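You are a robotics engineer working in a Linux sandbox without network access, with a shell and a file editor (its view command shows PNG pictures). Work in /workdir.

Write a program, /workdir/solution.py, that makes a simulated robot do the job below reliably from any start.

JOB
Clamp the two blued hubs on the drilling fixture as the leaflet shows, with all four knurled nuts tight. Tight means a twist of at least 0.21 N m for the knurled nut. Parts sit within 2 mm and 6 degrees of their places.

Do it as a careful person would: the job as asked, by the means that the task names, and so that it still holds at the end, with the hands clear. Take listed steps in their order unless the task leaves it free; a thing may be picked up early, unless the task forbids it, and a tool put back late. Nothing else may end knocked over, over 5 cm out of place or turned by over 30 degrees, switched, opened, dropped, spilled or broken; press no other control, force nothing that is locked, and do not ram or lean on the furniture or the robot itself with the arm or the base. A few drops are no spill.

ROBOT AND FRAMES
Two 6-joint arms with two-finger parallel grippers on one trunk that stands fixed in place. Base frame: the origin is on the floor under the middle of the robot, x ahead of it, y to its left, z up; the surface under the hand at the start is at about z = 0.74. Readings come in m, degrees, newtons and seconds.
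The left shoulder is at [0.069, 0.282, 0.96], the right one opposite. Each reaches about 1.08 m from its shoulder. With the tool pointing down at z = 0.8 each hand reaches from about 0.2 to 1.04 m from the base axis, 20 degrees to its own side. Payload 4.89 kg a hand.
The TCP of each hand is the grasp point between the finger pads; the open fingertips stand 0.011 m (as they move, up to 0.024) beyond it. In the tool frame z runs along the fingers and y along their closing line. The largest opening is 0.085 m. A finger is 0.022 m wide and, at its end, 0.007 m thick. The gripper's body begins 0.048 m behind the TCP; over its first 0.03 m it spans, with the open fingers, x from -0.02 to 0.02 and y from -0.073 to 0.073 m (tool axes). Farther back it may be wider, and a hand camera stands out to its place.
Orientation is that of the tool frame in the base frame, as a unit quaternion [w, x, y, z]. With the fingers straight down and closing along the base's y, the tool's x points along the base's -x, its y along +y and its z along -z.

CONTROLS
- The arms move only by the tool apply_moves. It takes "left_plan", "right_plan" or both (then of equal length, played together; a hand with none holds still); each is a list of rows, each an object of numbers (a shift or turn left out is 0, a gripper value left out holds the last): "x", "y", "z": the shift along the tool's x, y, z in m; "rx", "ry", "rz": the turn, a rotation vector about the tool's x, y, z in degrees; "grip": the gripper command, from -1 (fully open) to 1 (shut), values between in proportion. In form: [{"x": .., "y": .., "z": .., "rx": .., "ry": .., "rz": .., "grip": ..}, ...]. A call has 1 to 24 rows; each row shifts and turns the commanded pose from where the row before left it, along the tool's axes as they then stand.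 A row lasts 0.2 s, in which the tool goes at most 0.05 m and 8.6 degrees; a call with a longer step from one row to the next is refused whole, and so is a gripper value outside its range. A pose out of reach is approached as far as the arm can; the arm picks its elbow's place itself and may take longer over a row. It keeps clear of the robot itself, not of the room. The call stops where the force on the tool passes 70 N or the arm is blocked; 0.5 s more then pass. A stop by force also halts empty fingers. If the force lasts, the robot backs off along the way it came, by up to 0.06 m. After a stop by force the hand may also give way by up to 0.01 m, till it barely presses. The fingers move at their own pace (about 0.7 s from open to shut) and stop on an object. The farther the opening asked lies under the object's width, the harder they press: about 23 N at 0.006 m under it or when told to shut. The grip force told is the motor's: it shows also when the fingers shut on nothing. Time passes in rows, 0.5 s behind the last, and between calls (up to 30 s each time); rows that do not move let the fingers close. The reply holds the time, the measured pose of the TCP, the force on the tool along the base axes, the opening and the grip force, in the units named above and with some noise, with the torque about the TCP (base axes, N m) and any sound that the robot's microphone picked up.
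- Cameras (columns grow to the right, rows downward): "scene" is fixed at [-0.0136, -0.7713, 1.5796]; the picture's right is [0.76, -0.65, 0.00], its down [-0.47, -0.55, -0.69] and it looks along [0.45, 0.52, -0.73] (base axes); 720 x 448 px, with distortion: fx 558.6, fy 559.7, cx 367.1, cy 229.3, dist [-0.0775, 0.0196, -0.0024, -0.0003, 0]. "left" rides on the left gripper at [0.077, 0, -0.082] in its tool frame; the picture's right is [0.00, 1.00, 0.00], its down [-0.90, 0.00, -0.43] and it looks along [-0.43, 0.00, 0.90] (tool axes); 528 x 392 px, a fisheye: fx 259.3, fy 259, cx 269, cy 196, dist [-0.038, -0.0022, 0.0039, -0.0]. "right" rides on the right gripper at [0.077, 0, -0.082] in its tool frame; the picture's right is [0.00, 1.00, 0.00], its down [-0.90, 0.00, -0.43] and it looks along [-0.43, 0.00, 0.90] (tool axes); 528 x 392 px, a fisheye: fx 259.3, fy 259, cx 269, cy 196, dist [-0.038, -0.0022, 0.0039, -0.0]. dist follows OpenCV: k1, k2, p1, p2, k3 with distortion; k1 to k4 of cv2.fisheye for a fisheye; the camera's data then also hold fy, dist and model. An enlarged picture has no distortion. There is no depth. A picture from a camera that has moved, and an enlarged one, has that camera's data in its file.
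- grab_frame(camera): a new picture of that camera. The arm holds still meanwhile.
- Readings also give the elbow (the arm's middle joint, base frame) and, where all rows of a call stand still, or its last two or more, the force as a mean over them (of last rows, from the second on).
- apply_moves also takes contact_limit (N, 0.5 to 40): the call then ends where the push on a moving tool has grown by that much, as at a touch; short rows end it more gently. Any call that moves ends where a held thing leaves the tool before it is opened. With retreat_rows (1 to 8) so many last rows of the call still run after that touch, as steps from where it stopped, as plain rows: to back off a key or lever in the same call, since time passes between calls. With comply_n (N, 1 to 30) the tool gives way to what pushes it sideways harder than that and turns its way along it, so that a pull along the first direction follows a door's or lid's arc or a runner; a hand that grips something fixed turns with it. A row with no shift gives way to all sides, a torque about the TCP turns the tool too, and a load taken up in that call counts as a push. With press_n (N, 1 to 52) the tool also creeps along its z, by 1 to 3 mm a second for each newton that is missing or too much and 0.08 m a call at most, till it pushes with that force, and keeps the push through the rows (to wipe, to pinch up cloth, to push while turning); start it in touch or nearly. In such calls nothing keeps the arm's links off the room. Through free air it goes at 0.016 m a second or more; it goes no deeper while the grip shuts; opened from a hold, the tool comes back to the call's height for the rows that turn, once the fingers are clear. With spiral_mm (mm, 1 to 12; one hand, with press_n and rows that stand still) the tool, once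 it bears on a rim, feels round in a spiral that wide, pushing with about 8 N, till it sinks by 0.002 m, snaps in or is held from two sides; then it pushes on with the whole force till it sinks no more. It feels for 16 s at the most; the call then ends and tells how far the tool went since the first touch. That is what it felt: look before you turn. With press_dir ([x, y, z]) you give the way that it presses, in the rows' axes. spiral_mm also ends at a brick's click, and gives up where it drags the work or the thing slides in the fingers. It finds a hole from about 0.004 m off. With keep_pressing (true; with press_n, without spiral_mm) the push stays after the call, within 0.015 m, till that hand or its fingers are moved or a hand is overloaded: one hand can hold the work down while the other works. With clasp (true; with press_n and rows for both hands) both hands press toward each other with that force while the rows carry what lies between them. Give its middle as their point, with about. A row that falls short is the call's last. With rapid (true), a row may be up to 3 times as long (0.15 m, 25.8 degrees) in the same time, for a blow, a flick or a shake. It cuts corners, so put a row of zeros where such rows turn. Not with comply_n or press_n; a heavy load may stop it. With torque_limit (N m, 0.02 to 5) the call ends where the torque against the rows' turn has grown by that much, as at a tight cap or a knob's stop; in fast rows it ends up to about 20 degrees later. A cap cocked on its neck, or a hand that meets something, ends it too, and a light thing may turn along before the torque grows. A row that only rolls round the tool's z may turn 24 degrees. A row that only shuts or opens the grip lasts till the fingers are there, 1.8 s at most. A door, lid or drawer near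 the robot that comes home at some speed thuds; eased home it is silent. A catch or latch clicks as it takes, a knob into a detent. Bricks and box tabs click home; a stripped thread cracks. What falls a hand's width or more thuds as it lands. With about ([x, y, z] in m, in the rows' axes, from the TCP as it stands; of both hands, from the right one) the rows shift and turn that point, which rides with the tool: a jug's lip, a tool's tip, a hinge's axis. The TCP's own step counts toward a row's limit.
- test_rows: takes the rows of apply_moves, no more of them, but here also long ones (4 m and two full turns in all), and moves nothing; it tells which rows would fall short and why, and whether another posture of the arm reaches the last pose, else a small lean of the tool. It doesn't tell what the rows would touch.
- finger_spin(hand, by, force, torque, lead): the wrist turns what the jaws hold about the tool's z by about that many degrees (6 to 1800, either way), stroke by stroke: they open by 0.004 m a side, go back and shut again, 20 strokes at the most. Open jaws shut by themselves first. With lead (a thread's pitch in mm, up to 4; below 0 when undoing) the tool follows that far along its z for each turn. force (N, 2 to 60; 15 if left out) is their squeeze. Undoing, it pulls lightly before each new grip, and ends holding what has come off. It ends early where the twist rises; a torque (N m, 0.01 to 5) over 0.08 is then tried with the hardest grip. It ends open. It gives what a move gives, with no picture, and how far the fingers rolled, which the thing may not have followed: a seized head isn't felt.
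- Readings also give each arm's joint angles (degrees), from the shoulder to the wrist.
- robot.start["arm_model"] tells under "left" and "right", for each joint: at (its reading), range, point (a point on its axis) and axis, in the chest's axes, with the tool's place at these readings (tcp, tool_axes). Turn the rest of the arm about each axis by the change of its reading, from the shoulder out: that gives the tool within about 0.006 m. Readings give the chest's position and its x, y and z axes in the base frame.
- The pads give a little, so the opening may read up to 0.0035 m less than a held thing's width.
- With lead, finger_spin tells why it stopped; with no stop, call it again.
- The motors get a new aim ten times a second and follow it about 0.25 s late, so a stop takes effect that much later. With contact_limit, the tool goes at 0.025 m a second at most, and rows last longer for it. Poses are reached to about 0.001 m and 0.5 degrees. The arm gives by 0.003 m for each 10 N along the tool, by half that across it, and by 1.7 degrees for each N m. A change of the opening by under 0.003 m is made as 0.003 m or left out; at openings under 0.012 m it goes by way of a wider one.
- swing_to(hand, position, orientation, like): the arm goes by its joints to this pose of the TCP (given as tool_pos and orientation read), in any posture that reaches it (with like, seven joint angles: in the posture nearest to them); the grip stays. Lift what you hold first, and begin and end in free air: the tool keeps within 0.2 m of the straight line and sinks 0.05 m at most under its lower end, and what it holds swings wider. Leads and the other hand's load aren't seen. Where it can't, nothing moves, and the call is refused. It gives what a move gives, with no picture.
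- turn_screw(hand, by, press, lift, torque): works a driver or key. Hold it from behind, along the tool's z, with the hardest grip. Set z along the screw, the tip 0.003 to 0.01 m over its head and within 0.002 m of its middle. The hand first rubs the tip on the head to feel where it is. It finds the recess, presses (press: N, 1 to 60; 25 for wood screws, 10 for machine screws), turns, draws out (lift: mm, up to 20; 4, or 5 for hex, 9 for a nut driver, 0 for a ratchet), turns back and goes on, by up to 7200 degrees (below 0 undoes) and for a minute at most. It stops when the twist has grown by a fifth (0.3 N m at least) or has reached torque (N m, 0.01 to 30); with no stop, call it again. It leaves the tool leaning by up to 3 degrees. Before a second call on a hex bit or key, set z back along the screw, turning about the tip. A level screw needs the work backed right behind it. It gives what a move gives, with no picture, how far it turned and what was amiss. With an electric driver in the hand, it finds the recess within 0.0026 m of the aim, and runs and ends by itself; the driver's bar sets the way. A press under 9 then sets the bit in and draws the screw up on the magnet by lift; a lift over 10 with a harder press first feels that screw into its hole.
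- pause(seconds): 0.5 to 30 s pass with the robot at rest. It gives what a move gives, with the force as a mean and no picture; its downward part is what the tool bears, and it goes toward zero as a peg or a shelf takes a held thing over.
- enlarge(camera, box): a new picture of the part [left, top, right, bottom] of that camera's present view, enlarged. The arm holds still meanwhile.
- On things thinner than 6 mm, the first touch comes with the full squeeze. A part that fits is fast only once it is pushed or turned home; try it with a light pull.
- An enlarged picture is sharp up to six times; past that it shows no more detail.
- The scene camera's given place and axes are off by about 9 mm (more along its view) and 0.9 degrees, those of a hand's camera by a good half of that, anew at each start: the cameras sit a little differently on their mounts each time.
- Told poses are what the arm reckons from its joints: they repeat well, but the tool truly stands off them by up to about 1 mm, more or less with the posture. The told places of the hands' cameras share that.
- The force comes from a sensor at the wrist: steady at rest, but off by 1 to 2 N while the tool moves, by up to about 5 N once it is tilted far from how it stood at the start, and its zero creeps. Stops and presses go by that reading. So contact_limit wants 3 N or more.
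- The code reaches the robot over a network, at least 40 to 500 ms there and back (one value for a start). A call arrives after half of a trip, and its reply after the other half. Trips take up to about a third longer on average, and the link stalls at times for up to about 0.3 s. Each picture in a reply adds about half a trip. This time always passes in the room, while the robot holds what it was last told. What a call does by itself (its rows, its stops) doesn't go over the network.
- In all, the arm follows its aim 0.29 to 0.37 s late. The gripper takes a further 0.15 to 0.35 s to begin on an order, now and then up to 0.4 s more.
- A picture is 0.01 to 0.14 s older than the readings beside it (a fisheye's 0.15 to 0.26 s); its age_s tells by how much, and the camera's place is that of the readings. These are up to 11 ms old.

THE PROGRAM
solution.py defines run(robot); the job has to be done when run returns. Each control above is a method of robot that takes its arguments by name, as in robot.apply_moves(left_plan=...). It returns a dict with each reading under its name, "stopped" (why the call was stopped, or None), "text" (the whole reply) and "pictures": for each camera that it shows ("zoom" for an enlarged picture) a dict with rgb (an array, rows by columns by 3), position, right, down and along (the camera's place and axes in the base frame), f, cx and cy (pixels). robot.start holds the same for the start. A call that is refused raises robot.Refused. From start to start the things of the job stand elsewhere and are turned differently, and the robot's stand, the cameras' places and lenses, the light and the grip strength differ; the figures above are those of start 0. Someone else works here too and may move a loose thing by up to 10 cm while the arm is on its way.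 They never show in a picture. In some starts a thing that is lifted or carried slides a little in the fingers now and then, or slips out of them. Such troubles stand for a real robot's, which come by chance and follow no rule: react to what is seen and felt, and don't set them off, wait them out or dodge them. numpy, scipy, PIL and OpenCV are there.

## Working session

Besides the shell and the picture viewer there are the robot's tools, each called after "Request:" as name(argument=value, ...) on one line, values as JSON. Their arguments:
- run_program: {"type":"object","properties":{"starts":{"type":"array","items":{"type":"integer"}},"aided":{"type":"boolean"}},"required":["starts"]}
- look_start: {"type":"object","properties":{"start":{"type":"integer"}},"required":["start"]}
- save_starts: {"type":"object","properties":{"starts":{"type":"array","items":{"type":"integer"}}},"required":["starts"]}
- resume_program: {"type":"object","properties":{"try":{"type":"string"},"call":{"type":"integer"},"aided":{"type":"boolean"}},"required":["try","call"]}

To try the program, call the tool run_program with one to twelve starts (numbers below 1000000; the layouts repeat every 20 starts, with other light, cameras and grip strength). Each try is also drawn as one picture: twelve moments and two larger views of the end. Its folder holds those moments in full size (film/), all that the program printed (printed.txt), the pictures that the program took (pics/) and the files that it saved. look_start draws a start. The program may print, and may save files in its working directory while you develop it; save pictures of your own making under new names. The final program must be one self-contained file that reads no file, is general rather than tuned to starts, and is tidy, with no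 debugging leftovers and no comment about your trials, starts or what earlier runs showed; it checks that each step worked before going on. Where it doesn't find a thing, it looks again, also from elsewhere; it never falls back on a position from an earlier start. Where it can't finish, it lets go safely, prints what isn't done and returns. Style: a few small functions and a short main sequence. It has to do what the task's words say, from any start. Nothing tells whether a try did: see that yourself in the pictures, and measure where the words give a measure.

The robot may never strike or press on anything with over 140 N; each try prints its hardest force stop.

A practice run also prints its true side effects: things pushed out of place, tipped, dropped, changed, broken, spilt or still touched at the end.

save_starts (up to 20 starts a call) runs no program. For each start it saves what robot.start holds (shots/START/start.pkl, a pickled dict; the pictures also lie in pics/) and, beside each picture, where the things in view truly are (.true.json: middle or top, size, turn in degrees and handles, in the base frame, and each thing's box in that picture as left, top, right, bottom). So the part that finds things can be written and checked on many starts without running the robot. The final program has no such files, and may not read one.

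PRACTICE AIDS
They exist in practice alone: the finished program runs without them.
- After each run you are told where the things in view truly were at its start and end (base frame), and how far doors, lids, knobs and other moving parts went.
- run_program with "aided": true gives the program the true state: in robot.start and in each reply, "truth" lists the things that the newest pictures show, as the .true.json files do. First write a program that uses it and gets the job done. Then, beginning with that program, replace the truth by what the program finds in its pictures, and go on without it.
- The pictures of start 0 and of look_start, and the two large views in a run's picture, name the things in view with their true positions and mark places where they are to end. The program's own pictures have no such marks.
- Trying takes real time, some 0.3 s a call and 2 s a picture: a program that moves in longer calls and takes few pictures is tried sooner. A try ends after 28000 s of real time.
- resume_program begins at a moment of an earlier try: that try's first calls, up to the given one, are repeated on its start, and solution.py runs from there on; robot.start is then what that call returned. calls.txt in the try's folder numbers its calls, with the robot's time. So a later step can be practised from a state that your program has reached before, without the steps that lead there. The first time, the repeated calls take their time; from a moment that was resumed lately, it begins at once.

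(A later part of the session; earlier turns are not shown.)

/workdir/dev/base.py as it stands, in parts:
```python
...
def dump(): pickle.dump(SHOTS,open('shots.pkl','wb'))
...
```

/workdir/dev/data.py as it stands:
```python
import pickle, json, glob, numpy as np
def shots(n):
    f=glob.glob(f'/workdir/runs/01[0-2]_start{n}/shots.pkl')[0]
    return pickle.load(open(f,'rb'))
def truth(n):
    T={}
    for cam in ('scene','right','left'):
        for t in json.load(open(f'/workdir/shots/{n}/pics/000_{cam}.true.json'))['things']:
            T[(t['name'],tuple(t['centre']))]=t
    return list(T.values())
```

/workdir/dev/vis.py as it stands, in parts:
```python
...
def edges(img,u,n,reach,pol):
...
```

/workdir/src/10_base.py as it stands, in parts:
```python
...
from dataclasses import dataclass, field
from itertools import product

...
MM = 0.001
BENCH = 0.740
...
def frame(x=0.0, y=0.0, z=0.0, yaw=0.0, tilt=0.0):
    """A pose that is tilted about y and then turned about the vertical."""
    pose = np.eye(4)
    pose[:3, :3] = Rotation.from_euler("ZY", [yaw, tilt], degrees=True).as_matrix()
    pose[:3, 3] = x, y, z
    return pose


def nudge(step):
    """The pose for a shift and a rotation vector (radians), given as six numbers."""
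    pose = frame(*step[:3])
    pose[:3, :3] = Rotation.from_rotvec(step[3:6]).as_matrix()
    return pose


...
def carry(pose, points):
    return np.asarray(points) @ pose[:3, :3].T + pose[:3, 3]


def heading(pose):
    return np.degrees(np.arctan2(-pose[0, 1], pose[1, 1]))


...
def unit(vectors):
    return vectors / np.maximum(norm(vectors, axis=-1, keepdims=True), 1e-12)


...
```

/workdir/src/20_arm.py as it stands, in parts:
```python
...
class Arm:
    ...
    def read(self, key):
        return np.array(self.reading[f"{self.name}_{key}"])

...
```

View /tmp/m.png

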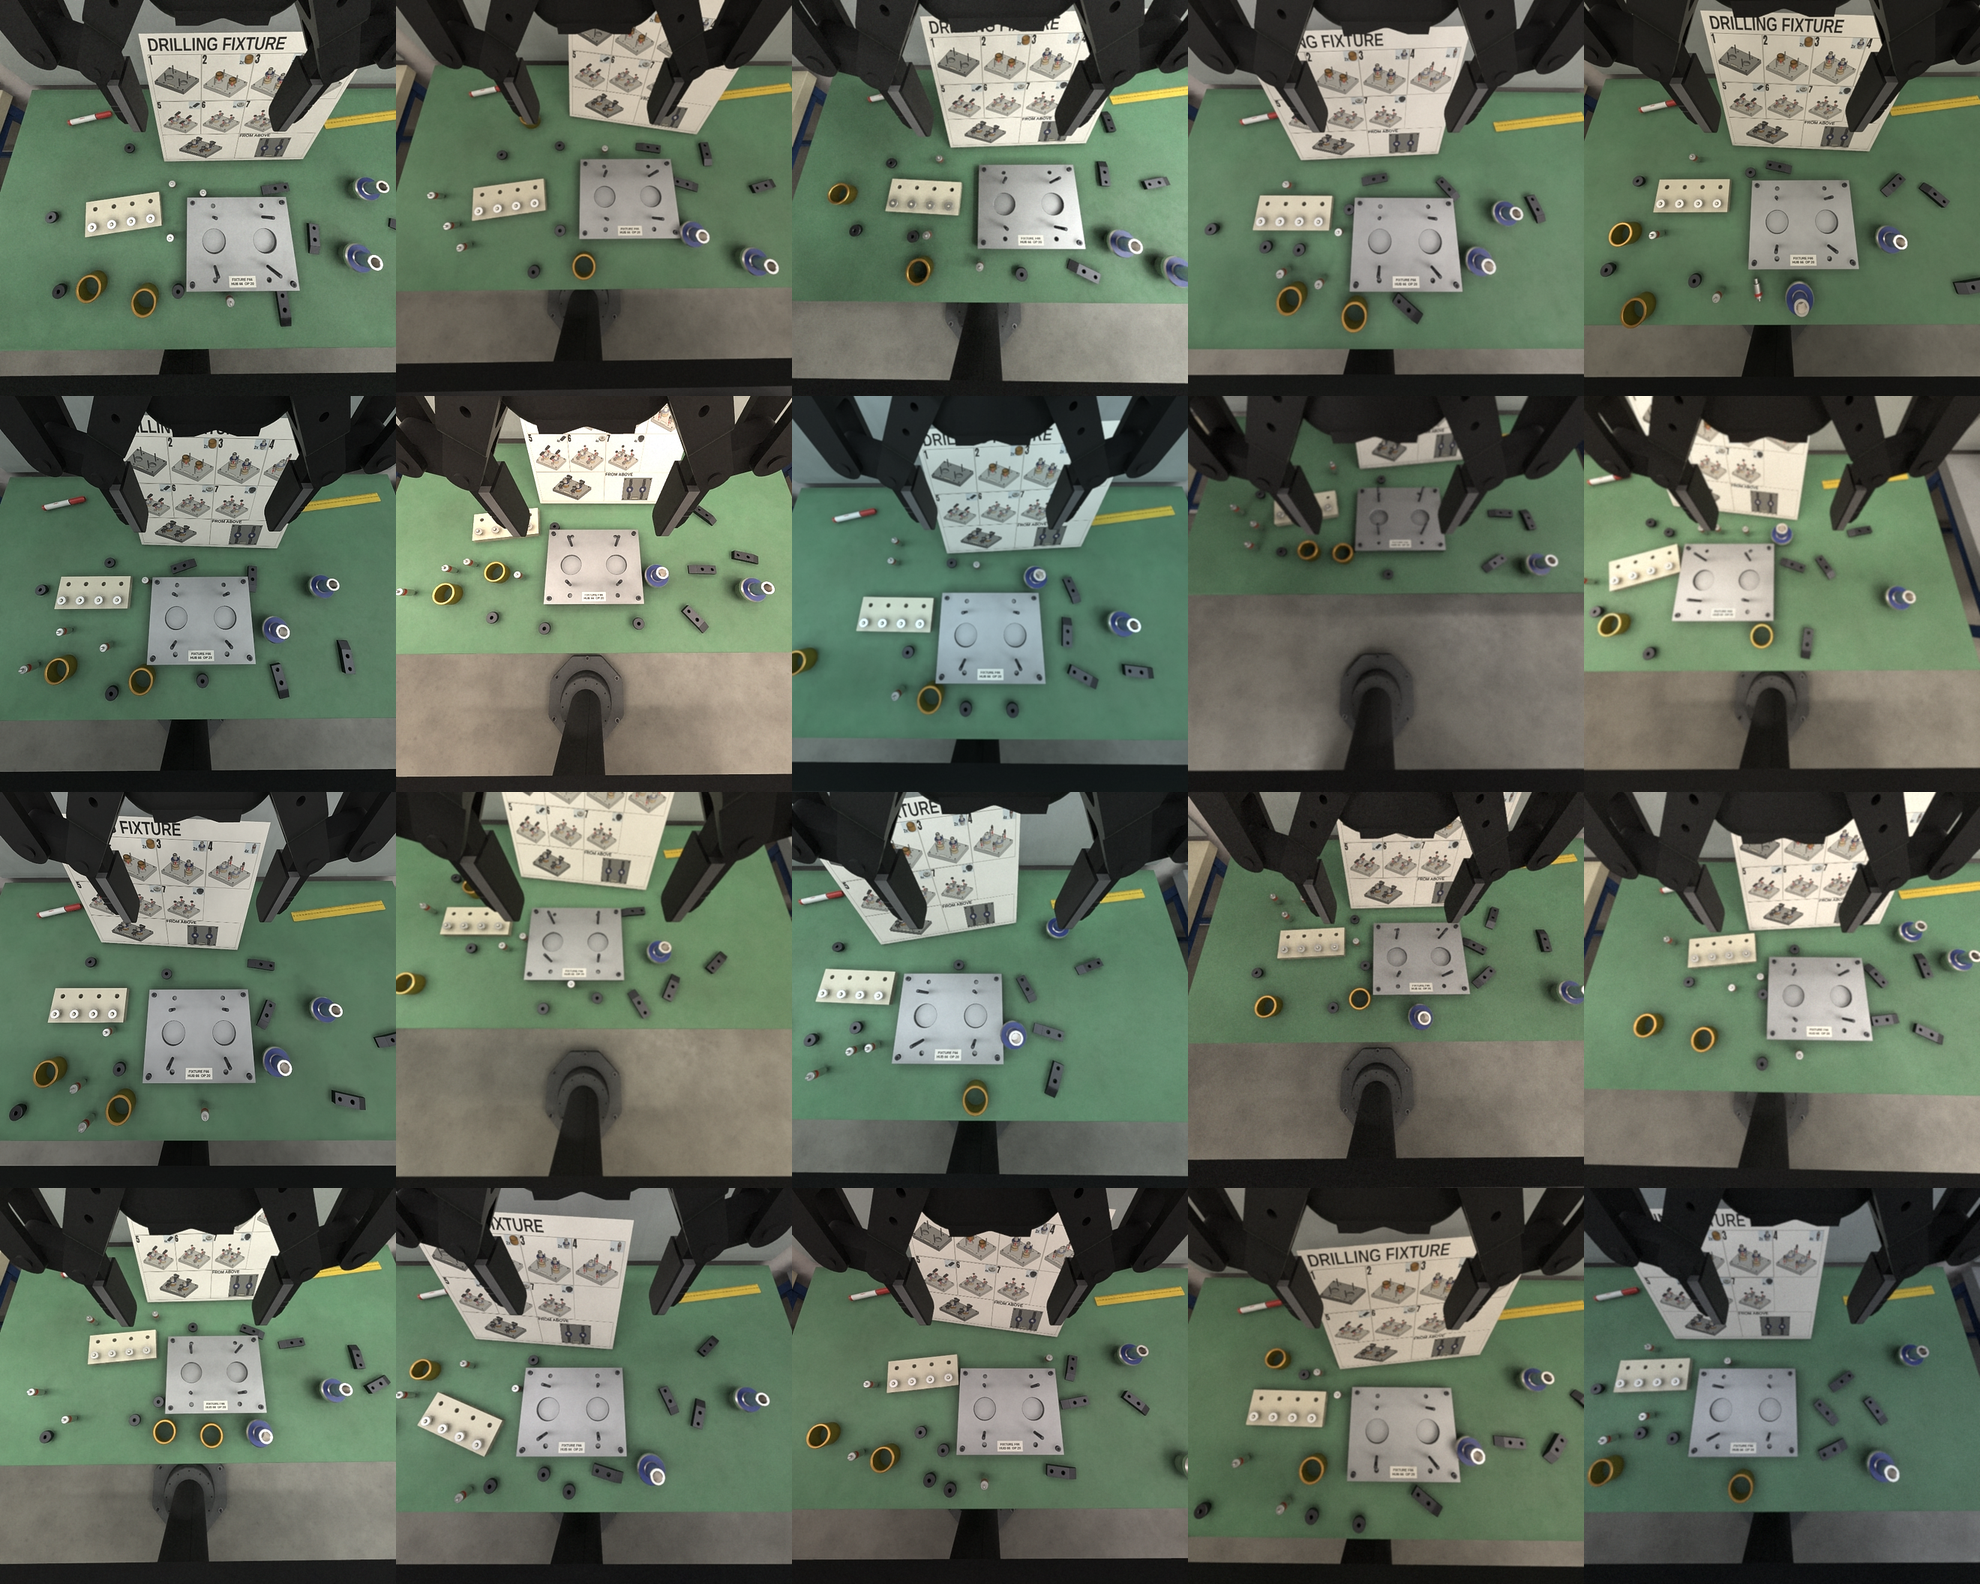

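```bash
cd /workdir; cat > src/30_view.py <<'EOF'
# ---------------------------------------------------------------- pictures

def camera_pose(picture):
    pose = frame(*picture["position"])
    axes = np.array([picture["right"], picture["down"], picture["along"]]).T
    pose[:3, :3] = Rotation.from_matrix(axes).as_matrix()
    return pose


def ramp(values, zero, one):
    return np.clip((values - zero) / (one - zero), 0, 1)


def blur(image, sigma):
    return cv2.GaussianBlur(image, (0, 0), sigma)


class View:
    """An enlarged picture from a hand camera, with the camera's calibrated pose."""

    def __init__(self, picture, tool, opening, mount):
        self.rgb = picture["rgb"].astype(np.float32)
        self.size = np.array(self.rgb.shape[1::-1])
        self.focal, self.centre = picture["f"], np.array([picture["cx"], picture["cy"]])
        self.tool, self.opening = tool, opening
        self.told = camera_pose(picture)
        self.pose = self.told @ mount

    def pixels(self, points):
        local = (points - self.pose[:3, 3]) @ self.pose[:3, :3]
        return self.focal * local[..., :2] / np.maximum(local[..., 2:], 1e-3) + self.centre

    def rays(self, pixels):
        flat = (pixels - self.centre) / self.focal
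        return np.concatenate([flat, np.ones_like(flat[..., :1])], -1) @ self.pose[:3, :3].T

    def ground(self, pixels, height):
        """Where the rays through these pixels meet a level plane."""
        rays = self.rays(pixels)
        return self.pose[:3, 3] + rays * (height - self.pose[2, 3]) / np.minimum(rays[..., 2:], -0.05)

    def shows(self, points):
        """Whether the points lie in the picture and not behind the gripper."""
        pixels = self.pixels(points)
        shown = ((pixels > 2) & (pixels < self.size - 3)).all(-1)
        eye = carry(inv(self.tool), self.pose[:3, 3])
        rays = carry(inv(self.tool), points) - eye
        for x in (12 * MM, 0.0, -12 * MM):
            share = (x - eye[0]) / np.minimum(rays[..., 0], -1e-6)
            y, z = eye[1] + share * rays[..., 1], eye[2] + share * rays[..., 2]
            finger = (abs(y) > self.opening / 2 - 1.5 * MM) & (z < fingertip(self.opening) + 2.5 * MM)
            shown &= ~((share < 1) & (finger | (z < -35 * MM)))
        return shown

    def sample(self, image, points):
        column, row = np.moveaxis(np.clip(self.pixels(points) + 0.5, 0, self.size - 1).astype(int), -1, 0)
        return image[row, column]

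    @cached_property
    def tones(self):
        """How much each pixel is of each colour, with the bench's green mat as the white balance."""
        logs = np.log(blur(self.rgb, 1.0) + 3)
        mat = (logs[..., 1] > logs[..., 0] + 0.12) & (logs[..., 1] > logs[..., 2] + 0.09) & (logs[..., 1] > 4)
        reference = np.median(logs[mat], 0) if mat.mean() > 0.03 else np.log([84, 108, 84])
        red, light, blue = np.moveaxis(logs - reference - [0.26, 0, 0.26], -1, 0)
        warm, rosy = red - blue, red - light
        plain = ramp(abs(warm), 0.4, 0.25)
        green = ramp(light - (red + blue) / 2, 0.09, 0.18) * plain
        tones = {"green": green,
                 "metal": (1 - green) * plain * ramp(light, -0.45, -0.2),
                 "pale": (1 - green) * ramp(light, -0.2, 0.0),
                 "dark": (1 - green) * plain * ramp(light, 0.0, -0.2),
                 "cream": ramp(warm, 0.04, 0.12) * plain * ramp(light, 0.15, 0.3),
                 "brass": ramp(warm, 0.35, 0.6) * ramp(rosy, -0.05, 0.05) * ramp(light, -0.5, -0.25),
                 "blue": ramp(warm, -0.15, -0.35),
                 "red": ramp(rosy, 0.03, 0.3) * ramp(light - blue, 0.45, 0.25)}
        tones.update({f"not {name}": 1 - tone for name, tone in tones.items()})
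        grid = np.dstack(np.meshgrid(*map(np.arange, self.size)))
        shown = self.shows(self.pose[:3, 3] + self.rays(grid))
        return {name: np.where(shown, tone, np.nan).astype(np.float32) for name, tone in tones.items()}
EOF
cat >> src/10_base.py <<'EOF'
def fingertip(opening):
    """How far the fingertips stand beyond the TCP; they swing out as the jaws close."""
    return np.sqrt(0.0575 ** 2 - (opening / 2 - 0.0055) ** 2) - 0.033


EOF
sed -i 's/^from itertools import product/from functools import cached_property\nfrom itertools import product/' src/10_base.py
cat > dev/lib.py <<'EOF'
import glob, sys, time
sys.path.insert(0,'/workdir/dev')
from data import *
from PIL import Image
exec(''.join(open(f).read() for f in sorted(glob.glob('/workdir/src/*.py'))))
np.set_printoptions(precision=3,suppress=True,linewidth=200)
def mk(s,mount=np.eye(4)): return View(s,s['tool'],s.get('opening',0.085),mount)
def sheet(ims,ncol,out='/tmp/m.png',size=None):
    ims=[Image.fromarray(np.clip(np.nan_to_num(i),0,255).astype(np.uint8)) for i in ims]
    if size: ims=[i.resize((size,size),Image.LANCZOS) for i in ims]
    w=max(i.width for i in ims); h=max(i.height for i in ims)
    M=Image.new('RGB',(w*ncol,h*((len(ims)+ncol-1)//ncol)))
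    for k,i in enumerate(ims): M.paste(i,((k%ncol)*w,(k//ncol)*h))
    M.save(out)
EOF
cat > /tmp/a.py <<'EOF'
exec(open('/workdir/dev/lib.py').read())
ims=[]
for n,i in ((6,0),(6,13),(0,13),(19,5),(9,14),(8,13)):
    v=mk(shots(n)[i]); t=v.tones
    c=sum(t[k][...,None]*np.array(col) for k,col in dict(green=(0,90,0),metal=(90,90,90),dark=(120,0,120),cream=(120,120,0),brass=(255,160,0),blue=(0,0,255),red=(255,0,0)).items())
    ims+=[v.rgb[::-1,::-1],c[::-1,::-1]]
sheet(ims,4,size=480)
EOF
python3 /tmp/a.py
```

```text
(no output)
```

View /tmp/m.png

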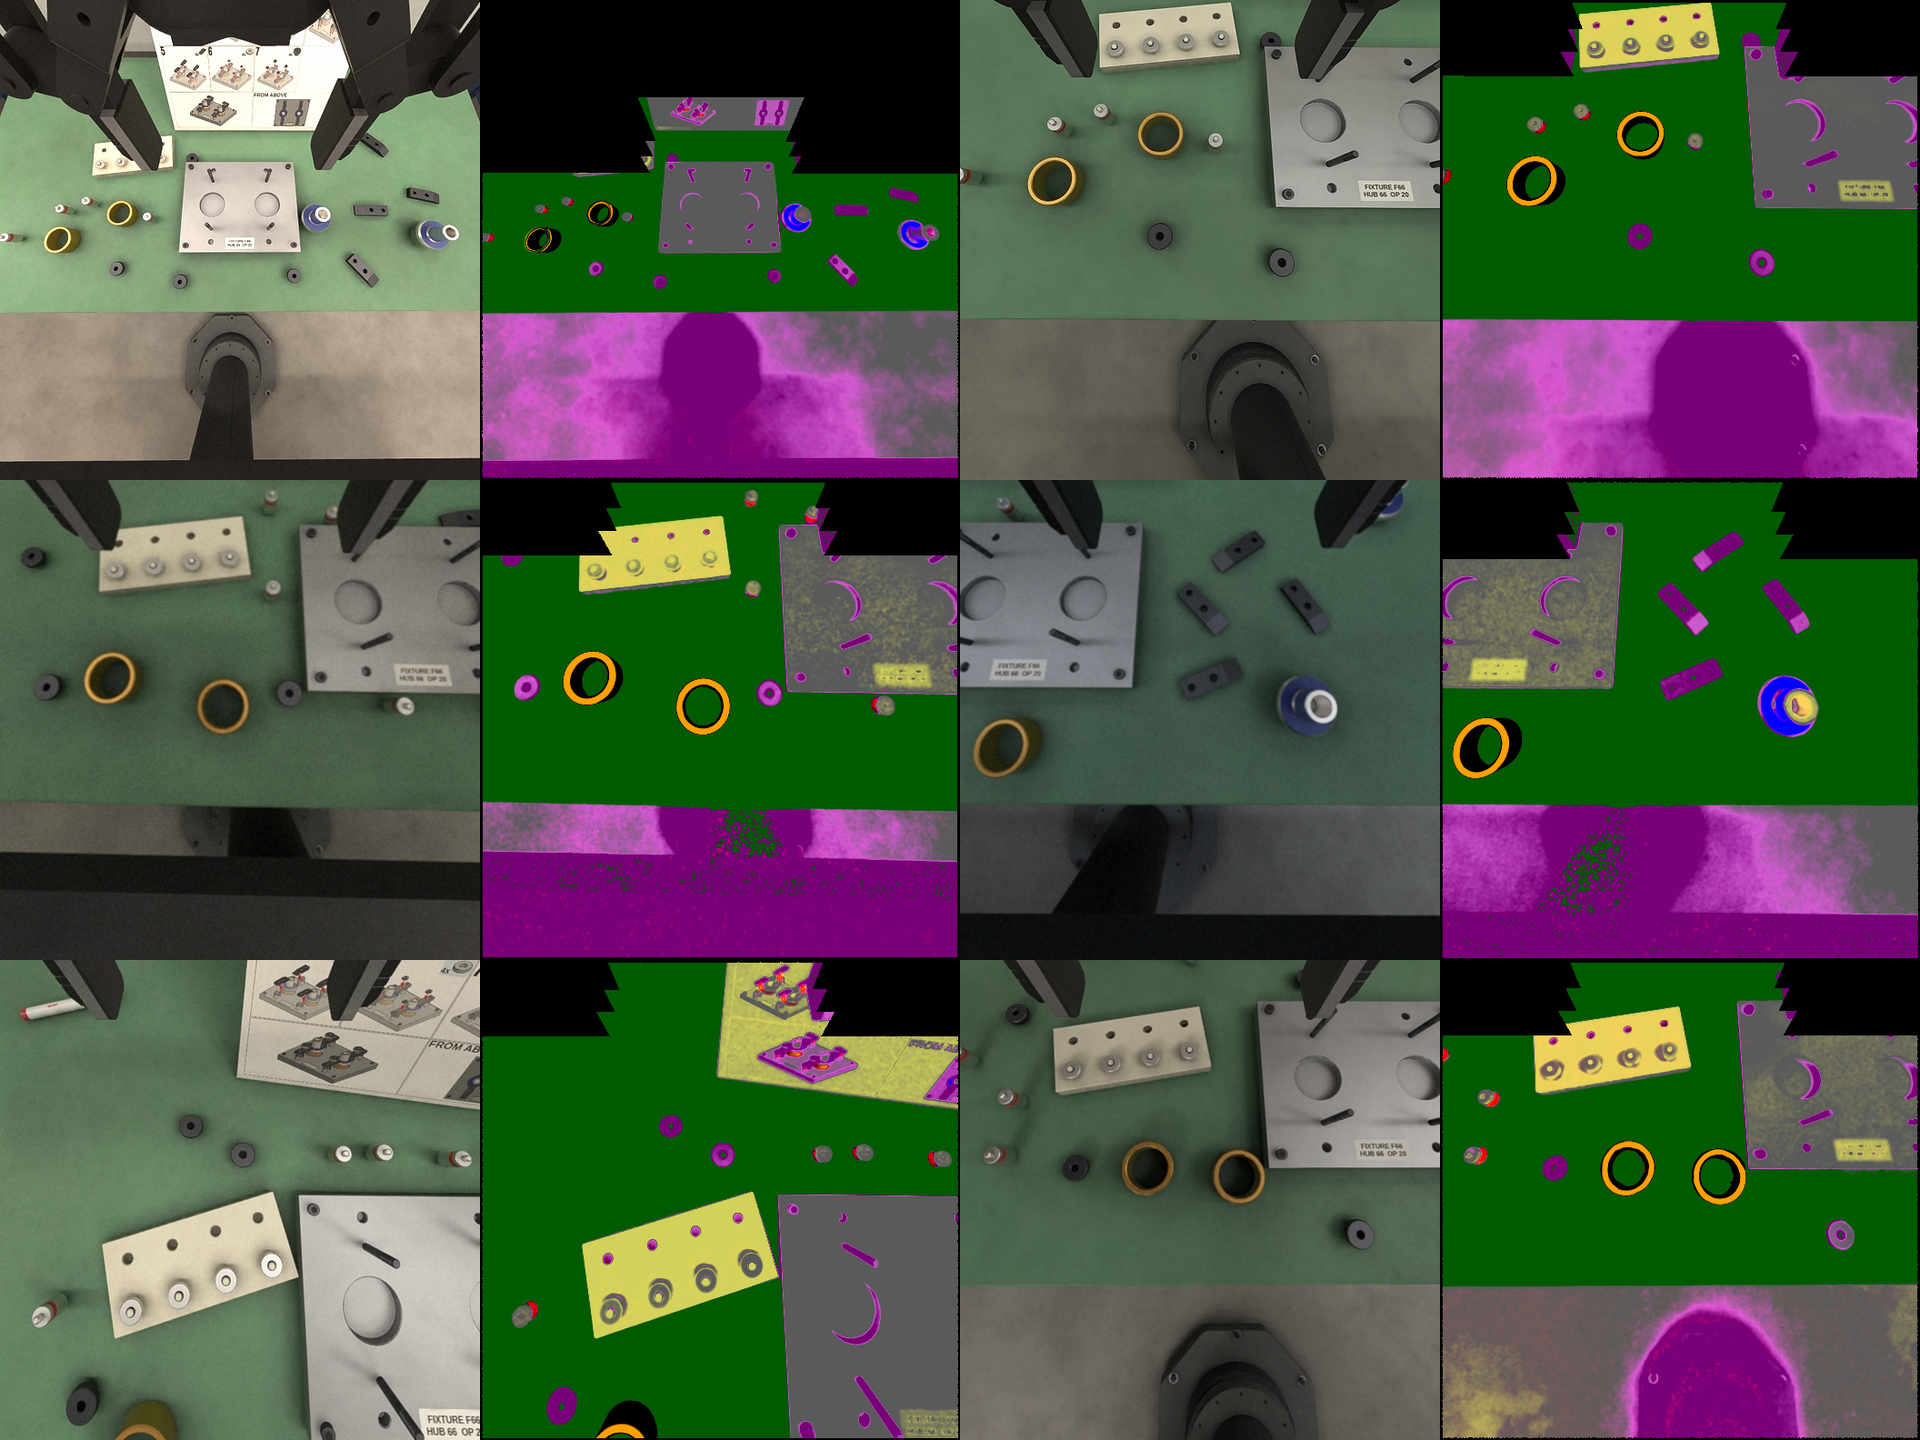

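```bash
cd /workdir; cat >> src/30_view.py <<'EOF'

    @cached_property
    def slopes(self):
        """The picture's gradients, as complex numbers for each colour."""
        rows, columns = np.gradient(blur(self.rgb, max(0.9, self.focal / 900)), axis=(0, 1))
        return columns + 1j * rows

    @cached_property
    def grain(self):
        """Each pixel's edge direction with its angle doubled; near length one on a clear edge."""
        sigma = max(0.8, self.focal / 900)
        doubled = (self.slopes ** 2).sum(-1)
        energy = blur((abs(self.slopes) ** 2).sum(-1), sigma)
        return (blur(doubled.real, sigma) + 1j * blur(doubled.imag, sigma)) / (energy + 5 * np.median(energy))

    def project(self, edges, pose):
        """The edge points that can be seen with their shape at this pose: index, pixel and normal."""
        points, along, facing = carry(pose, edges[:, 0]), edges[:, 1] @ pose[:3, :3].T, edges[:, 2] @ pose[:3, :3].T
        seen = np.flatnonzero(self.shows(points) & (((self.pose[:3, 3] - points) * facing).sum(-1) > 0))
        pixels = self.pixels(points[seen])
        return seen, pixels, unit(self.pixels(points[seen] + along[seen] * MM) - pixels) @ [[0, 1], [-1, 0]]

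    def agreement(self, edges, pose):
        """How well the picture's edges run along those of the shape: about 0 by chance, 1 at best."""
        seen, pixels, normals = self.project(edges, pose)
        if len(seen) < 0.15 * len(edges):
            return 0.0
        column, row = np.round(pixels).astype(int).T
        return float(np.mean((self.grain[row, column] * (normals @ [1, -1j]) ** 2).real))

    def snap(self, pixels, normals, reach):
        """For each pixel, the clearest edge point within reach along its normal."""
        offsets = np.linspace(-reach, reach, int(4 * reach) + 3)
        columns, rows = np.moveaxis(pixels[:, None] + normals[:, None] * offsets[:, None], -1, 0)
        slopes = [map_coordinates(self.slopes[..., c], [rows, columns], order=1, mode="nearest") for c in range(3)]
        strength = norm((np.array(slopes) * (normals @ [1, -1j])[:, None]).real, axis=0)
        peaks = (strength[:, 1:-1] >= strength[:, :-2]) & (strength[:, 1:-1] >= strength[:, 2:])
        rated = peaks * strength[:, 1:-1] * np.exp(-(offsets[1:-1] / reach) ** 2)
        best = rated.argmax(1) + 1
        before, peak, after = (strength[np.arange(len(best)), best + k] for k in (-1, 0, 1))
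        fine = np.clip(0.5 * (after - before) / np.maximum(2 * peak - before - after, 1e-6), -1, 1)
        found = offsets[best] + fine * (offsets[1] - offsets[0])
        return pixels + normals * found[:, None], ramp(rated.max(1), 0, 3 * np.median(abs(self.slopes[::8, ::8])) + 1)


def fit(views, edges, where, slack, reaches):
    """Fit a shape's edges to the pictures.

    where(numbers, view) gives the shape's pose; the numbers start at zero and are expected to stay
    within slack. The search for edges narrows through reaches (metres). Returns the numbers.
    """
    slack = np.array(slack)
    numbers = np.zeros(len(slack))
    for reach in reaches:
        matches = []
        for view in views:
            pose = where(numbers, view)
            seen, pixels, normals = view.project(edges, pose)
            if len(seen):
                scale = view.focal / norm(pose[:3, 3] - view.pose[:3, 3])
                matches.append((view, edges[seen, 0], normals, *view.snap(pixels, normals, max(1.5, reach * scale))))

        def misses(scaled):
            apart = [((view.pixels(carry(where(scaled * slack, view), points)) - found) * normals).sum(-1) * weight
                     for view, points, normals, found, weight in matches]
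            return np.concatenate(apart + [scaled])

        numbers = least_squares(misses, numbers / slack, loss="soft_l1", f_scale=0.5, max_nfev=12).x * slack
    return numbers
EOF
cat > src/25_shapes.py <<'EOF'
# ---------------------------------------------------------------- shapes (sizes in millimetres)

def circle(radius, height, x=0, y=0, count=24):
    angles = (np.arange(count) + 0.5) * 2 * np.pi / count
    return np.c_[x + radius * np.cos(angles), y + radius * np.sin(angles), np.full(count, height)] * MM


def grid(xs, ys, height):
    return np.array(list(product(xs, ys, [height]))) * MM


def rim(radius, height, x=0, y=0, out=0, count=32):
    """A round edge as rows of point, direction and the side from which it is seen."""
    radial = circle(1000, 0, count=count)
    facing = radial * out if out else np.tile([0, 0, 1], (count, 1))
    return np.stack([circle(radius, height, x, y, count), np.cross([0, 0, 1], radial), facing], 1)


def line(start, end, facing=(0, 0, 1), count=12):
    start, end = np.array(start) * MM, np.array(end) * MM
    return np.array([[start + (end - start) * share, unit(end - start), facing]
                     for share in (np.arange(count) + 0.5) / count])


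def rectangle(x, y, height, count):
    corners = [(x, y, height), (-x, y, height), (-x, -y, height), (x, -y, height)]
    return np.vstack([line(a, b, count=count) for a, b in zip(corners, corners[1:] + corners[:1])])


def outline(x, y, height):
    return rectangle(x, y, height, 6)[:, 0]
EOF
cat > /tmp/b.py <<'EOF'
exec(open('/workdir/dev/lib.py').read())
PE=rectangle(109.8,134.8,25,30)
def scan(view,marks,yaws,rest,step):
    top=carry(rest,marks[0][1]).mean(0)
    px=np.dstack(np.meshgrid(*(np.arange(0,s,step) for s in view.size))).reshape(-1,2)
    px=px[view.tones[marks[0][0]][px[:,1],px[:,0]]>0.3]
    seeds=view.ground(px,top[2])
    out=[]
    for yaw in yaws:
        turned=frame(yaw=yaw)@rest
        spots=seeds-carry(turned,marks[0][1]).mean(0); score=np.ones(len(spots))
        for tone,pts,least in marks:
            vals=view.sample(view.tones[tone],spots[:,None]+carry(turned,pts))
            known=np.isfinite(vals).sum(1)
            val=np.nansum(vals,1)/np.maximum(known,0.7*len(pts))
            keep=val>least; spots,score=spots[keep],(score*val)[keep]
        out+=[(sc,*sp[:2],yaw) for sc,sp in zip(score,spots)]
    return sorted(out,reverse=True)
PM=[("metal",grid((-30,30),(-110,0,110),25),0.5),("metal",outline(100,125,25),0.6),("green",outline(130,155,25),0.4),("not green",outline(105,130,25),0.6),("not metal",outline(116,141,25),0.4)]
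res={}
for n in range(20):
    t0=time.time()
    S=shots(n); v=mk(S[0])
    c=scan(v,PM,range(-24,25,3),frame(z=BENCH),3)
    sc,x,y,yaw=c[0]
    P0=frame(x,y,BENCH,yaw)
    txt=f"{n} {sc:.2f} {x:.3f} {y:.3f} {yaw} {time.time()-t0:.1f}s"
    for hand in ('right','left'):
        V=[mk(s) for s in S if s['hand']==hand and s['tag']=='plate']
        # each view alone first, then all together
        def where(q,view): return view.pose@inv(view.told@nudge(q[3:]))@P0@frame(q[0],q[1],0,q[2])
        q=fit(V,PE,where,[.02,.02,5,.01,.01,.01,.02,.02,.02],[.022,.015,.008,.004,.002,.001])
        P=P0@frame(q[0],q[1],0,q[2]); M=nudge(q[3:])
        ag=[mk(s,M).agreement(PE,P) for s in S if s['hand']==hand and s['tag']=='plate']
        txt+=f" | {P[0,3]*1e3:.1f} {P[1,3]*1e3:.1f} {heading(P):.2f} m {np.round(q[3:6]*1e3,1)} {np.round(np.degrees(q[6:]),1)} ag {min(ag):.2f}"
        res[n,hand]=(P,M)
    print(txt,f"{time.time()-t0:.1f}s")
pickle.dump(res,open('/tmp/cal.pkl','wb'))
EOF
python3 /tmp/b.py
```

```text
0 0.82 0.446 -0.161 0 0.2s | 445.0 -149.9 0.16 m [ 8.7 -0.8  4.2] [ 0.1 -0.   0.1] ag 0.94 | 444.9 -150.1 0.04 m [-4.7  3.9  3.7] [ 0.1  0.3 -0.7] ag 0.87 0.7s
1 0.91 0.563 -0.147 0 0.2s | 556.1 -144.0 1.14 m [ 7.1  0.7 -5.1] [ 0.4  0.2 -0.7] ag 0.09 | 563.4 -149.6 0.22 m [1.6 0.6 1.7] [-0.2  0.  -0.2] ag 0.46 0.7s
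2 0.80 0.536 -0.164 0 0.3s | 545.4 -149.4 0.00 m [2.5 0.7 5.5] [-0.7  0.7  0.2] ag 0.89 | 544.9 -149.8 0.14 m [ 8.6  0.8 -4.7] [ 0.4  0.1 -0.8] ag 0.85 0.8s
3 0.80 0.442 -0.100 0 0.2s | 445.1 -99.3 0.19 m [-1.  -2.1  0.3] [-0.3  0.1 -0.4] ag 0.96 | 445.2 -98.9 0.10 m [ 4.5 -2.1  3.7] [-0.4 -0.1 -0.2] ag 0.92 0.7s
4 0.88 0.493 -0.104 0 0.2s | 495.6 -99.9 -0.11 m [1.1 0.3 8.9] [0.3 0.1 0.4] ag 0.93 | 495.2 -100.3 0.03 m [-2.   1.  -0.9] [ 0.2 -0.3 -0.3] ag 0.94 0.7s
5 0.87 0.493 -0.058 0 0.2s | 494.4 -50.9 -0.08 m [ 7.4  0.8 -0.1] [0.1 0.  0.5] ag 0.92 | 494.6 -49.5 0.13 m [-0.7  5.9 -1.9] [-0.  -0.4 -0.1] ag 0.91 0.6s
6 0.92 0.641 -0.048 0 0.3s | 645.9 -50.6 0.09 m [-2.7  4.2  6.4] [-0.1  0.1  0.2] ag 0.96 | 644.4 -50.0 0.11 m [-0.7  3.8 -7.4] [-0.  -0.2 -0.4] ag 0.95 0.8s
7 0.87 0.455 -0.052 0 0.2s | 445.1 -49.0 0.10 m [ 1.  -1.6 -8.4] [0.4 0.5 0.1] ag 0.94 | 446.0 -50.6 0.04 m [-3.5  3.9  2.3] [-0.   0.1  0.3] ag 0.92 0.7s
8 0.89 0.793 -0.095 0 0.6s | 795.3 -99.6 -0.08 m [-3.7  2.3 -0.6] [0.  0.1 0.3] ag 0.94 | 794.4 -99.9 -0.17 m [-0.7 -0.9  3. ] [ 0.3 -0.5  0.2] ag 0.93 1.0s
9 0.71 0.594 0.108 0 0.3s | 594.3 100.8 -0.08 m [-4.6 -1.  -5.2] [-0.  -0.2  0.2] ag 0.95 | 594.9 100.2 0.10 m [-4.7 -2.2 -3.4] [ 0.1  0.3 -0.5] ag 0.94 0.7s
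10 0.98 0.446 -0.050 0 0.2s | 444.2 -50.9 -0.08 m [-0.  -3.6 -0.2] [-0.3  0.2  0.2] ag 0.95 | 444.9 -49.6 0.07 m [-0.9  3.2  3.4] [0.4 0.2 0.6] ag 0.96 0.6s
11 0.52 0.693 -0.006 -3 0.4s | 694.7 -0.3 -0.08 m [ 0.   0.7 18.1] [-0.1 -0.1 -0. ] ag 0.91 | 694.4 1.2 0.08 m [-1.4 -0.3 -8.3] [-0.3  0.4 -0.4] ag 0.91 0.9s
12 0.57 0.489 0.051 -3 0.2s | 494.6 49.7 0.07 m [ 1.9  3.1 11.1] [-0.3  0.4 -0.2] ag 0.87 | 495.4 50.5 0.05 m [ 1.4 -0.7  3.4] [-0.  -0.  -0.3] ag 0.88 0.7s
13 0.84 0.645 -0.154 0 0.4s | 645.6 -149.0 -0.06 m [ 6.5 -4.7 -8.8] [-0.2 -0.1  0.5] ag 0.94 | 643.5 -148.9 0.01 m [ 0.5 -6.2  2.2] [-0.1 -0.1 -0.4] ag 0.94 0.8s
14 0.91 0.536 -0.155 0 0.3s | 546.0 -151.5 -0.28 m [ 1.2  2.8 -1.6] [-0.6  0.3 -0.2] ag 0.89 | 544.9 -149.3 -0.01 m [-4.4  5.7 -0.1] [-0.2 -0.   0. ] ag 0.94 0.7s
15 0.91 0.592 -0.103 0 0.3s | 594.7 -100.4 0.01 m [-1.7  1.5 -1.4] [-0.2  0.1  0.5] ag 0.97 | 594.4 -99.4 0.14 m [-4.6 -5.6  6.1] [ 0.2 -0.6 -0.3] ag 0.94 0.7s
16 0.91 0.500 0.002 0 0.2s | 494.9 -0.2 -0.04 m [-3.  -3.5  6.2] [ 0.2 -0.   0. ] ag 0.94 | 495.7 -0.3 0.14 m [ 1.7 -0.4 -2.6] [-0.4  0.2  0.4] ag 0.91 0.6s
17 0.88 0.498 -0.102 0 0.2s | 495.8 -100.1 -0.03 m [ 0.   0.9 -3.6] [ 0.1 -0.  -0.1] ag 0.96 | 494.7 -100.2 0.01 m [ 4.5 -3.1  3.4] [0.2 0.4 0.2] ag 0.95 0.6s
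18 0.83 0.442 -0.096 0 0.2s | 446.1 -100.7 -0.19 m [-0.1  5.5  3.6] [ 0.2 -0.  -0.4] ag 0.90 | 444.8 -99.6 0.05 m [-0.8  2.6  3. ] [-0.   0.4 -0.3] ag 0.93 0.7s
19 1.00 0.491 0.043 0 0.2s | 495.5 49.8 0.08 m [4.4 1.1 2. ] [-0.2  0.1  0.2] ag 0.91 | 493.9 51.6 0.16 m [ 5.1  4.3 -1.5] [ 0.2  0.1 -0.3] ag 0.93 0.6s
```

```bash
cd /workdir; cat > /tmp/c.py <<'EOF'
exec(open('/workdir/dev/lib.py').read())
res=pickle.load(open('/tmp/cal.pkl','rb'))
PE=rectangle(109.8,134.8,25,30)
def draw(v,edges,pose,img=None,col=(255,0,0)):
    img=v.rgb.copy() if img is None else img
    for p in v.project(edges,pose)[1]: cv2.circle(img,(int(round(p[0])),int(round(p[1]))),1,col,-1)
    return img
ims=[]
for s in shots(1):
    if s['tag']=='plate':
        P,M=res[1,s['hand']]
        im=draw(mk(s,M),PE,P); im=draw(mk(s),PE,frame(.563,-.147,.74),im,(0,0,255)); ims.append(im[::-1,::-1])
sheet(ims,4,size=400)
EOF
python3 /tmp/c.py
```

```text
(no output)
```

View /tmp/m.png

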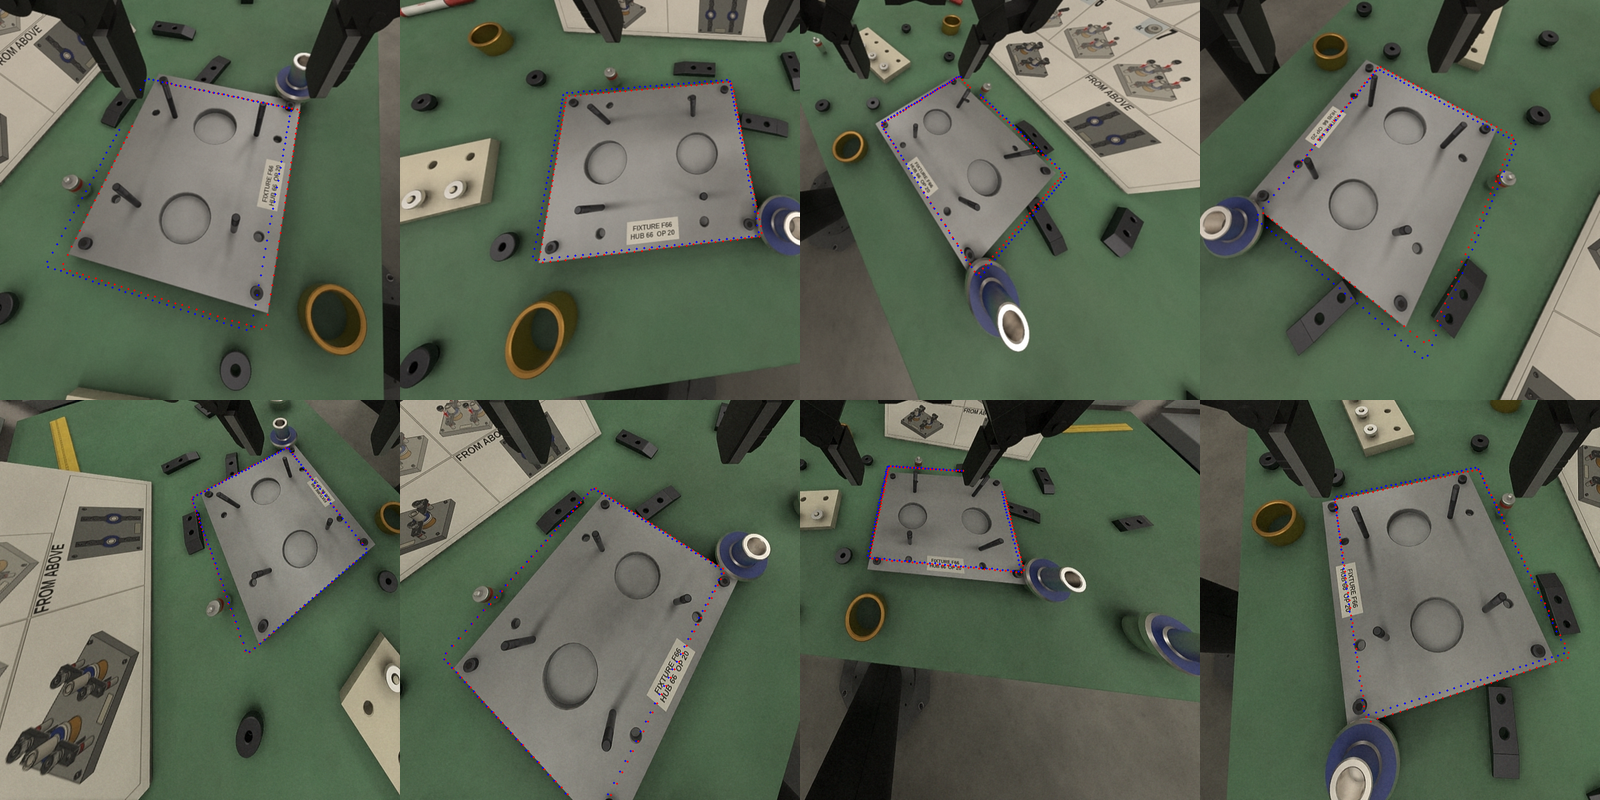

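```bash
cd /workdir; python3 - <<'EOF'
s=open('src/30_view.py').read()
i=s.index('def fit(')
s=s[:i]+'''def fit(views, edges, where, slack, reaches):
    """Fit a shape's edges to the pictures.

    where(numbers, view) gives the shape's pose; the numbers start at zero and are expected to stay
    within slack. The search for edges narrows through reaches (millimetres). Returns the numbers.
    """
    numbers = np.zeros(len(slack))
    for reach in reaches:
        matches = []
        for view in views:
            pose = where(numbers * slack, view)
            seen, pixels, normals = view.project(edges, pose)
            span = max(1.5, reach * MM * view.focal / norm(pose[:3, 3] - view.pose[:3, 3]))
            found, weight = view.snap(pixels, normals, span)
            matches.append((view, edges[seen, 0], found, normals * weight[:, None] * 4 / span))

        def misses(guess):
            apart = [((view.pixels(carry(where(guess * slack, view), points)) - found) * normals).sum(-1)
                     for view, points, found, normals in matches]
            return np.concatenate(apart + [guess])

        numbers = least_squares(misses, numbers, loss="soft_l1", max_nfev=15).x
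    return numbers * slack
'''
open('src/30_view.py','w').write(s)
s=open('/tmp/b.py').read()
s=s.replace("[.022,.015,.008,.004,.002,.001]","[40,30,15,8,4,2,1]")
s=s.replace("P0=frame(x,y,BENCH,yaw)","P0=frame(x+DX,y+DY,BENCH,yaw)").replace("res={}","res={}; DX,DY=float(sys.argv[1]),float(sys.argv[2])")
open('/tmp/b.py','w').write(s)
EOF
python3 /tmp/b.py 0.015 0.012 | cut -c1-200 | awk '{print $1,$8,$9,$10,$NF}' | tr '\n' ';'; echo; python3 /tmp/b.py 0 0 | cut -d'|' -f2,3
```

```text
0 445.0 -149.9 0.16 0.7s;1 554.5 -145.3 -0.34 0.7s;2 545.4 -149.4 0.00 0.8s;3 445.1 -99.3 0.19 0.7s;4 495.6 -99.9 -0.11 0.7s;5 494.4 -50.9 -0.08 0.7s;6 645.9 -50.6 0.09 0.8s;7 445.1 -49.0 0.11 0.7s;8 795.3 -99.6 -0.09 1.0s;9 594.3 100.8 -0.08 0.7s;10 444.2 -50.9 -0.08 0.7s;11 694.7 -0.3 -0.08 0.9s;12 494.6 49.7 0.07 0.7s;13 645.6 -149.0 -0.05 0.9s;14 546.0 -151.5 -0.28 0.7s;15 594.7 -100.4 0.01 0.7s;16 494.9 -0.2 -0.04 0.7s;17 495.8 -100.1 -0.02 0.7s;18 446.1 -100.7 -0.19 0.7s;19 495.5 49.8 0.08 0.7s;
 445.0 -149.9 0.16 m [ 8.7 -0.8  4.2] [ 0.1 -0.   0.1] ag 0.94 | 444.9 -150.1 0.04 m [-4.7  3.9  3.7] [ 0.1  0.3 -0.7] ag 0.87 0.7s
 545.5 -150.2 -0.05 m [  1.9  -9.8 -10.1] [ 0.4 -0.4  0.3] ag 0.89 | 545.3 -149.6 0.08 m [1.8 0.4 1.6] [-0.2 -0.1 -0.1] ag 0.91 0.7s
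 545.4 -149.4 0.00 m [2.5 0.8 5.5] [-0.7  0.7  0.2] ag 0.89 | 544.9 -149.8 0.14 m [ 8.6  0.9 -4.7] [ 0.4  0.1 -0.8] ag 0.85 0.8s
 445.1 -99.3 0.19 m [-1.  -2.1  0.3] [-0.3  0.1 -0.4] ag 0.96 | 445.2 -98.9 0.10 m [ 4.6 -2.2  3.7] [-0.4 -0.1 -0.2] ag 0.92 0.7s
 495.6 -99.9 -0.11 m [1.1 0.3 8.9] [0.3 0.1 0.4] ag 0.93 | 495.2 -100.3 0.03 m [-2.   1.  -0.9] [ 0.2 -0.3 -0.3] ag 0.94 0.7s
 494.4 -50.9 -0.08 m [ 7.4  0.8 -0.1] [0.1 0.  0.5] ag 0.92 | 494.6 -49.5 0.13 m [-0.6  5.9 -1.9] [-0.  -0.5 -0.1] ag 0.91 0.7s
 645.9 -50.6 0.09 m [-2.7  4.2  6.4] [-0.1  0.1  0.2] ag 0.96 | 644.4 -50.0 0.12 m [-0.7  3.7 -7.4] [-0.  -0.2 -0.4] ag 0.95 0.8s
 445.1 -49.0 0.11 m [ 0.9 -1.6 -8.4] [0.4 0.5 0.1] ag 0.94 | 446.1 -50.6 0.04 m [-3.5  3.9  2.3] [-0.1  0.1  0.3] ag 0.92 0.6s
 795.3 -99.6 -0.09 m [-3.7  2.3 -0.6] [0.  0.1 0.3] ag 0.94 | 794.4 -99.9 -0.19 m [-0.7 -0.9  3. ] [ 0.3 -0.5  0.2] ag 0.93 1.0s
 594.3 100.8 -0.08 m [-4.5 -1.  -5.2] [-0.  -0.2  0.2] ag 0.95 | 594.9 100.2 0.10 m [-4.7 -2.2 -3.4] [ 0.1  0.3 -0.5] ag 0.94 0.7s
 444.2 -50.9 -0.08 m [-0.1 -3.6 -0.2] [-0.3  0.2  0.2] ag 0.95 | 444.9 -49.6 0.06 m [-0.9  3.2  3.4] [0.4 0.2 0.6] ag 0.96 0.6s
 694.7 -0.3 -0.08 m [ 0.   0.7 18.1] [-0.1 -0.1 -0. ] ag 0.91 | 694.4 1.2 0.09 m [-1.5 -0.3 -8.3] [-0.3  0.4 -0.4] ag 0.91 0.9s
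 494.6 49.7 0.07 m [ 1.9  3.1 11.1] [-0.3  0.4 -0.2] ag 0.87 | 495.4 50.5 0.05 m [ 1.5 -0.7  3.4] [-0.  -0.  -0.3] ag 0.88 0.7s
 645.6 -149.0 -0.05 m [ 6.5 -4.8 -8.8] [-0.2 -0.1  0.5] ag 0.94 | 643.5 -148.9 0.02 m [ 0.5 -6.2  2.2] [-0.1 -0.1 -0.4] ag 0.94 0.8s
 546.0 -151.5 -0.28 m [ 1.2  2.8 -1.6] [-0.6  0.3 -0.2] ag 0.90 | 544.9 -149.3 -0.01 m [-4.4  5.7 -0.1] [-0.2 -0.   0. ] ag 0.94 0.7s
 594.7 -100.4 0.01 m [-1.7  1.4 -1.4] [-0.2  0.1  0.5] ag 0.97 | 594.4 -99.4 0.14 m [-4.6 -5.6  6.1] [ 0.2 -0.6 -0.3] ag 0.94 0.7s
 494.9 -0.2 -0.04 m [-3.  -3.5  6.2] [ 0.2 -0.   0. ] ag 0.94 | 495.7 -0.3 0.14 m [ 1.7 -0.4 -2.6] [-0.4  0.2  0.4] ag 0.91 0.7s
 495.8 -100.1 -0.02 m [ 0.   0.9 -3.6] [ 0.1 -0.  -0.1] ag 0.96 | 494.7 -100.2 0.01 m [ 4.5 -3.1  3.4] [0.2 0.4 0.2] ag 0.95 0.7s
 446.1 -100.7 -0.19 m [-0.1  5.5  3.6] [ 0.2 -0.  -0.4] ag 0.90 | 444.8 -99.6 0.06 m [-0.8  2.6  3. ] [-0.   0.4 -0.3] ag 0.93 0.7s
 495.5 49.8 0.08 m [4.4 1.  2. ] [-0.2  0.1  0.2] ag 0.91 | 493.9 51.6 0.16 m [ 5.2  4.3 -1.5] [ 0.2  0.1 -0.3] ag 0.93 0.7s
```

```bash
cd /workdir; cat >> dev/lib.py <<'EOF'
def draw(v,edges,pose,img=None,col=(255,0,0)):
    img=v.rgb.copy() if img is None else img
    for p in v.project(edges,pose)[1]: cv2.circle(img,(int(round(p[0])),int(round(p[1]))),1,col,-1)
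    return img
def ortho(v,c,z,half,res):
    t=np.arange(-half,half,res); X,Y=np.meshgrid(c[0]-t,c[1]-t,indexing='ij')
    p=v.pixels(np.dstack([X,Y,np.full_like(X,z)])).astype(np.float32)
    return cv2.remap(v.rgb,p[...,0],p[...,1],cv2.INTER_LINEAR)
CAL=pickle.load(open('/workdir/dev/cal.pkl','rb'))
def views(n): return [(s,mk(s,CAL[n,s['hand']][1])) for s in shots(n)]
EOF
cp /tmp/cal.pkl dev/cal.pkl
cat > /tmp/d.py <<'EOF'
exec(open('/workdir/dev/lib.py').read())
for n in (9,3,10,12,16,4):
    W=np.array([t['centre'] for t in truth(n) if 'washer' in t['name']]); W=W[np.argsort(W[:,1])]
    d=W[-1]-W[0]; yaw=np.degrees(np.arctan2(-d[0],d[1])); B=frame(*W.mean(0)[:2],BENCH,yaw)
    V=[v for s,v in views(n) if s['hand']=='left' and s['tag']=='survey']
    # free fit of rectangle
    E=rectangle(45,100,0,20)
    def where(q,view):
        S=np.diag([1+q[4],1+q[5],1,1]); return B@frame(0.022+q[0],q[1],0.018+q[2],q[3])@S
    q=fit(V,E,where,[.01,.01,.01,3,.1,.1],[10,6,3,2,1]); 
    H=np.vstack([rim(4.5,18,50,y) for y in (-75,-25,25,75)])
    h=fit(V,H,lambda q,v:B@frame(*q),[.01,.01,.01,3],[6,3,2,1])
    WW=np.vstack([rim(11.3,31,0,y) for y in (-75,-25,25,75)])
    w=fit(V,WW,lambda q,v:B@frame(*q),[.01,.01,.01,3],[3,2,1])
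    print(n,round(yaw,1),(np.array([.022,0,.018])+q[:3])*1e3,45*(1+q[4]),100*(1+q[5]),h[:3]*1e3,w[:3]*1e3)
# leaflet
ims=[]
for n in (0,12,2):
  for s,v in views(n):
    if s['tag']=='first': ims.append(ortho(v,CAL[n,'right'][0][:2,3]+[.2,0],BENCH,.3,.001))
sheet(ims,3)
EOF
python3 /tmp/d.py
```

```text
9 16.6 [23.162  0.149 17.81 ] 45.05038315394718 100.11155303688338 [-2.626  0.515 -1.177] [0.335 0.128 0.005]
3 -0.0 [22.954  1.059 17.598] 45.21375068377913 100.20040930432259 [-5.242  1.021  0.587] [ 0.009  0.823 -0.705]
10 -0.0 [22.838  0.346 17.474] 45.22843032190957 100.27303750802503 [-5.329  0.113  0.421] [ 0.014  0.098 -0.273]
12 -2.3 [23.464  0.613 17.219] 45.12919766949758 100.18322190240683 [-4.774  0.819  0.778] [ 0.68   0.478 -0.929]
16 -21.1 [24.37  -0.225 17.649] 44.9499267233827 100.15226796811842 [-1.787  0.882 -1.851] [ 0.766 -0.165 -0.204]
4 -0.0 [23.157 -0.114 17.79 ] 45.00119865115446 100.2463898565598 [-4.067 -0.535 -0.135] [ 0.409 -0.171 -0.291]
```

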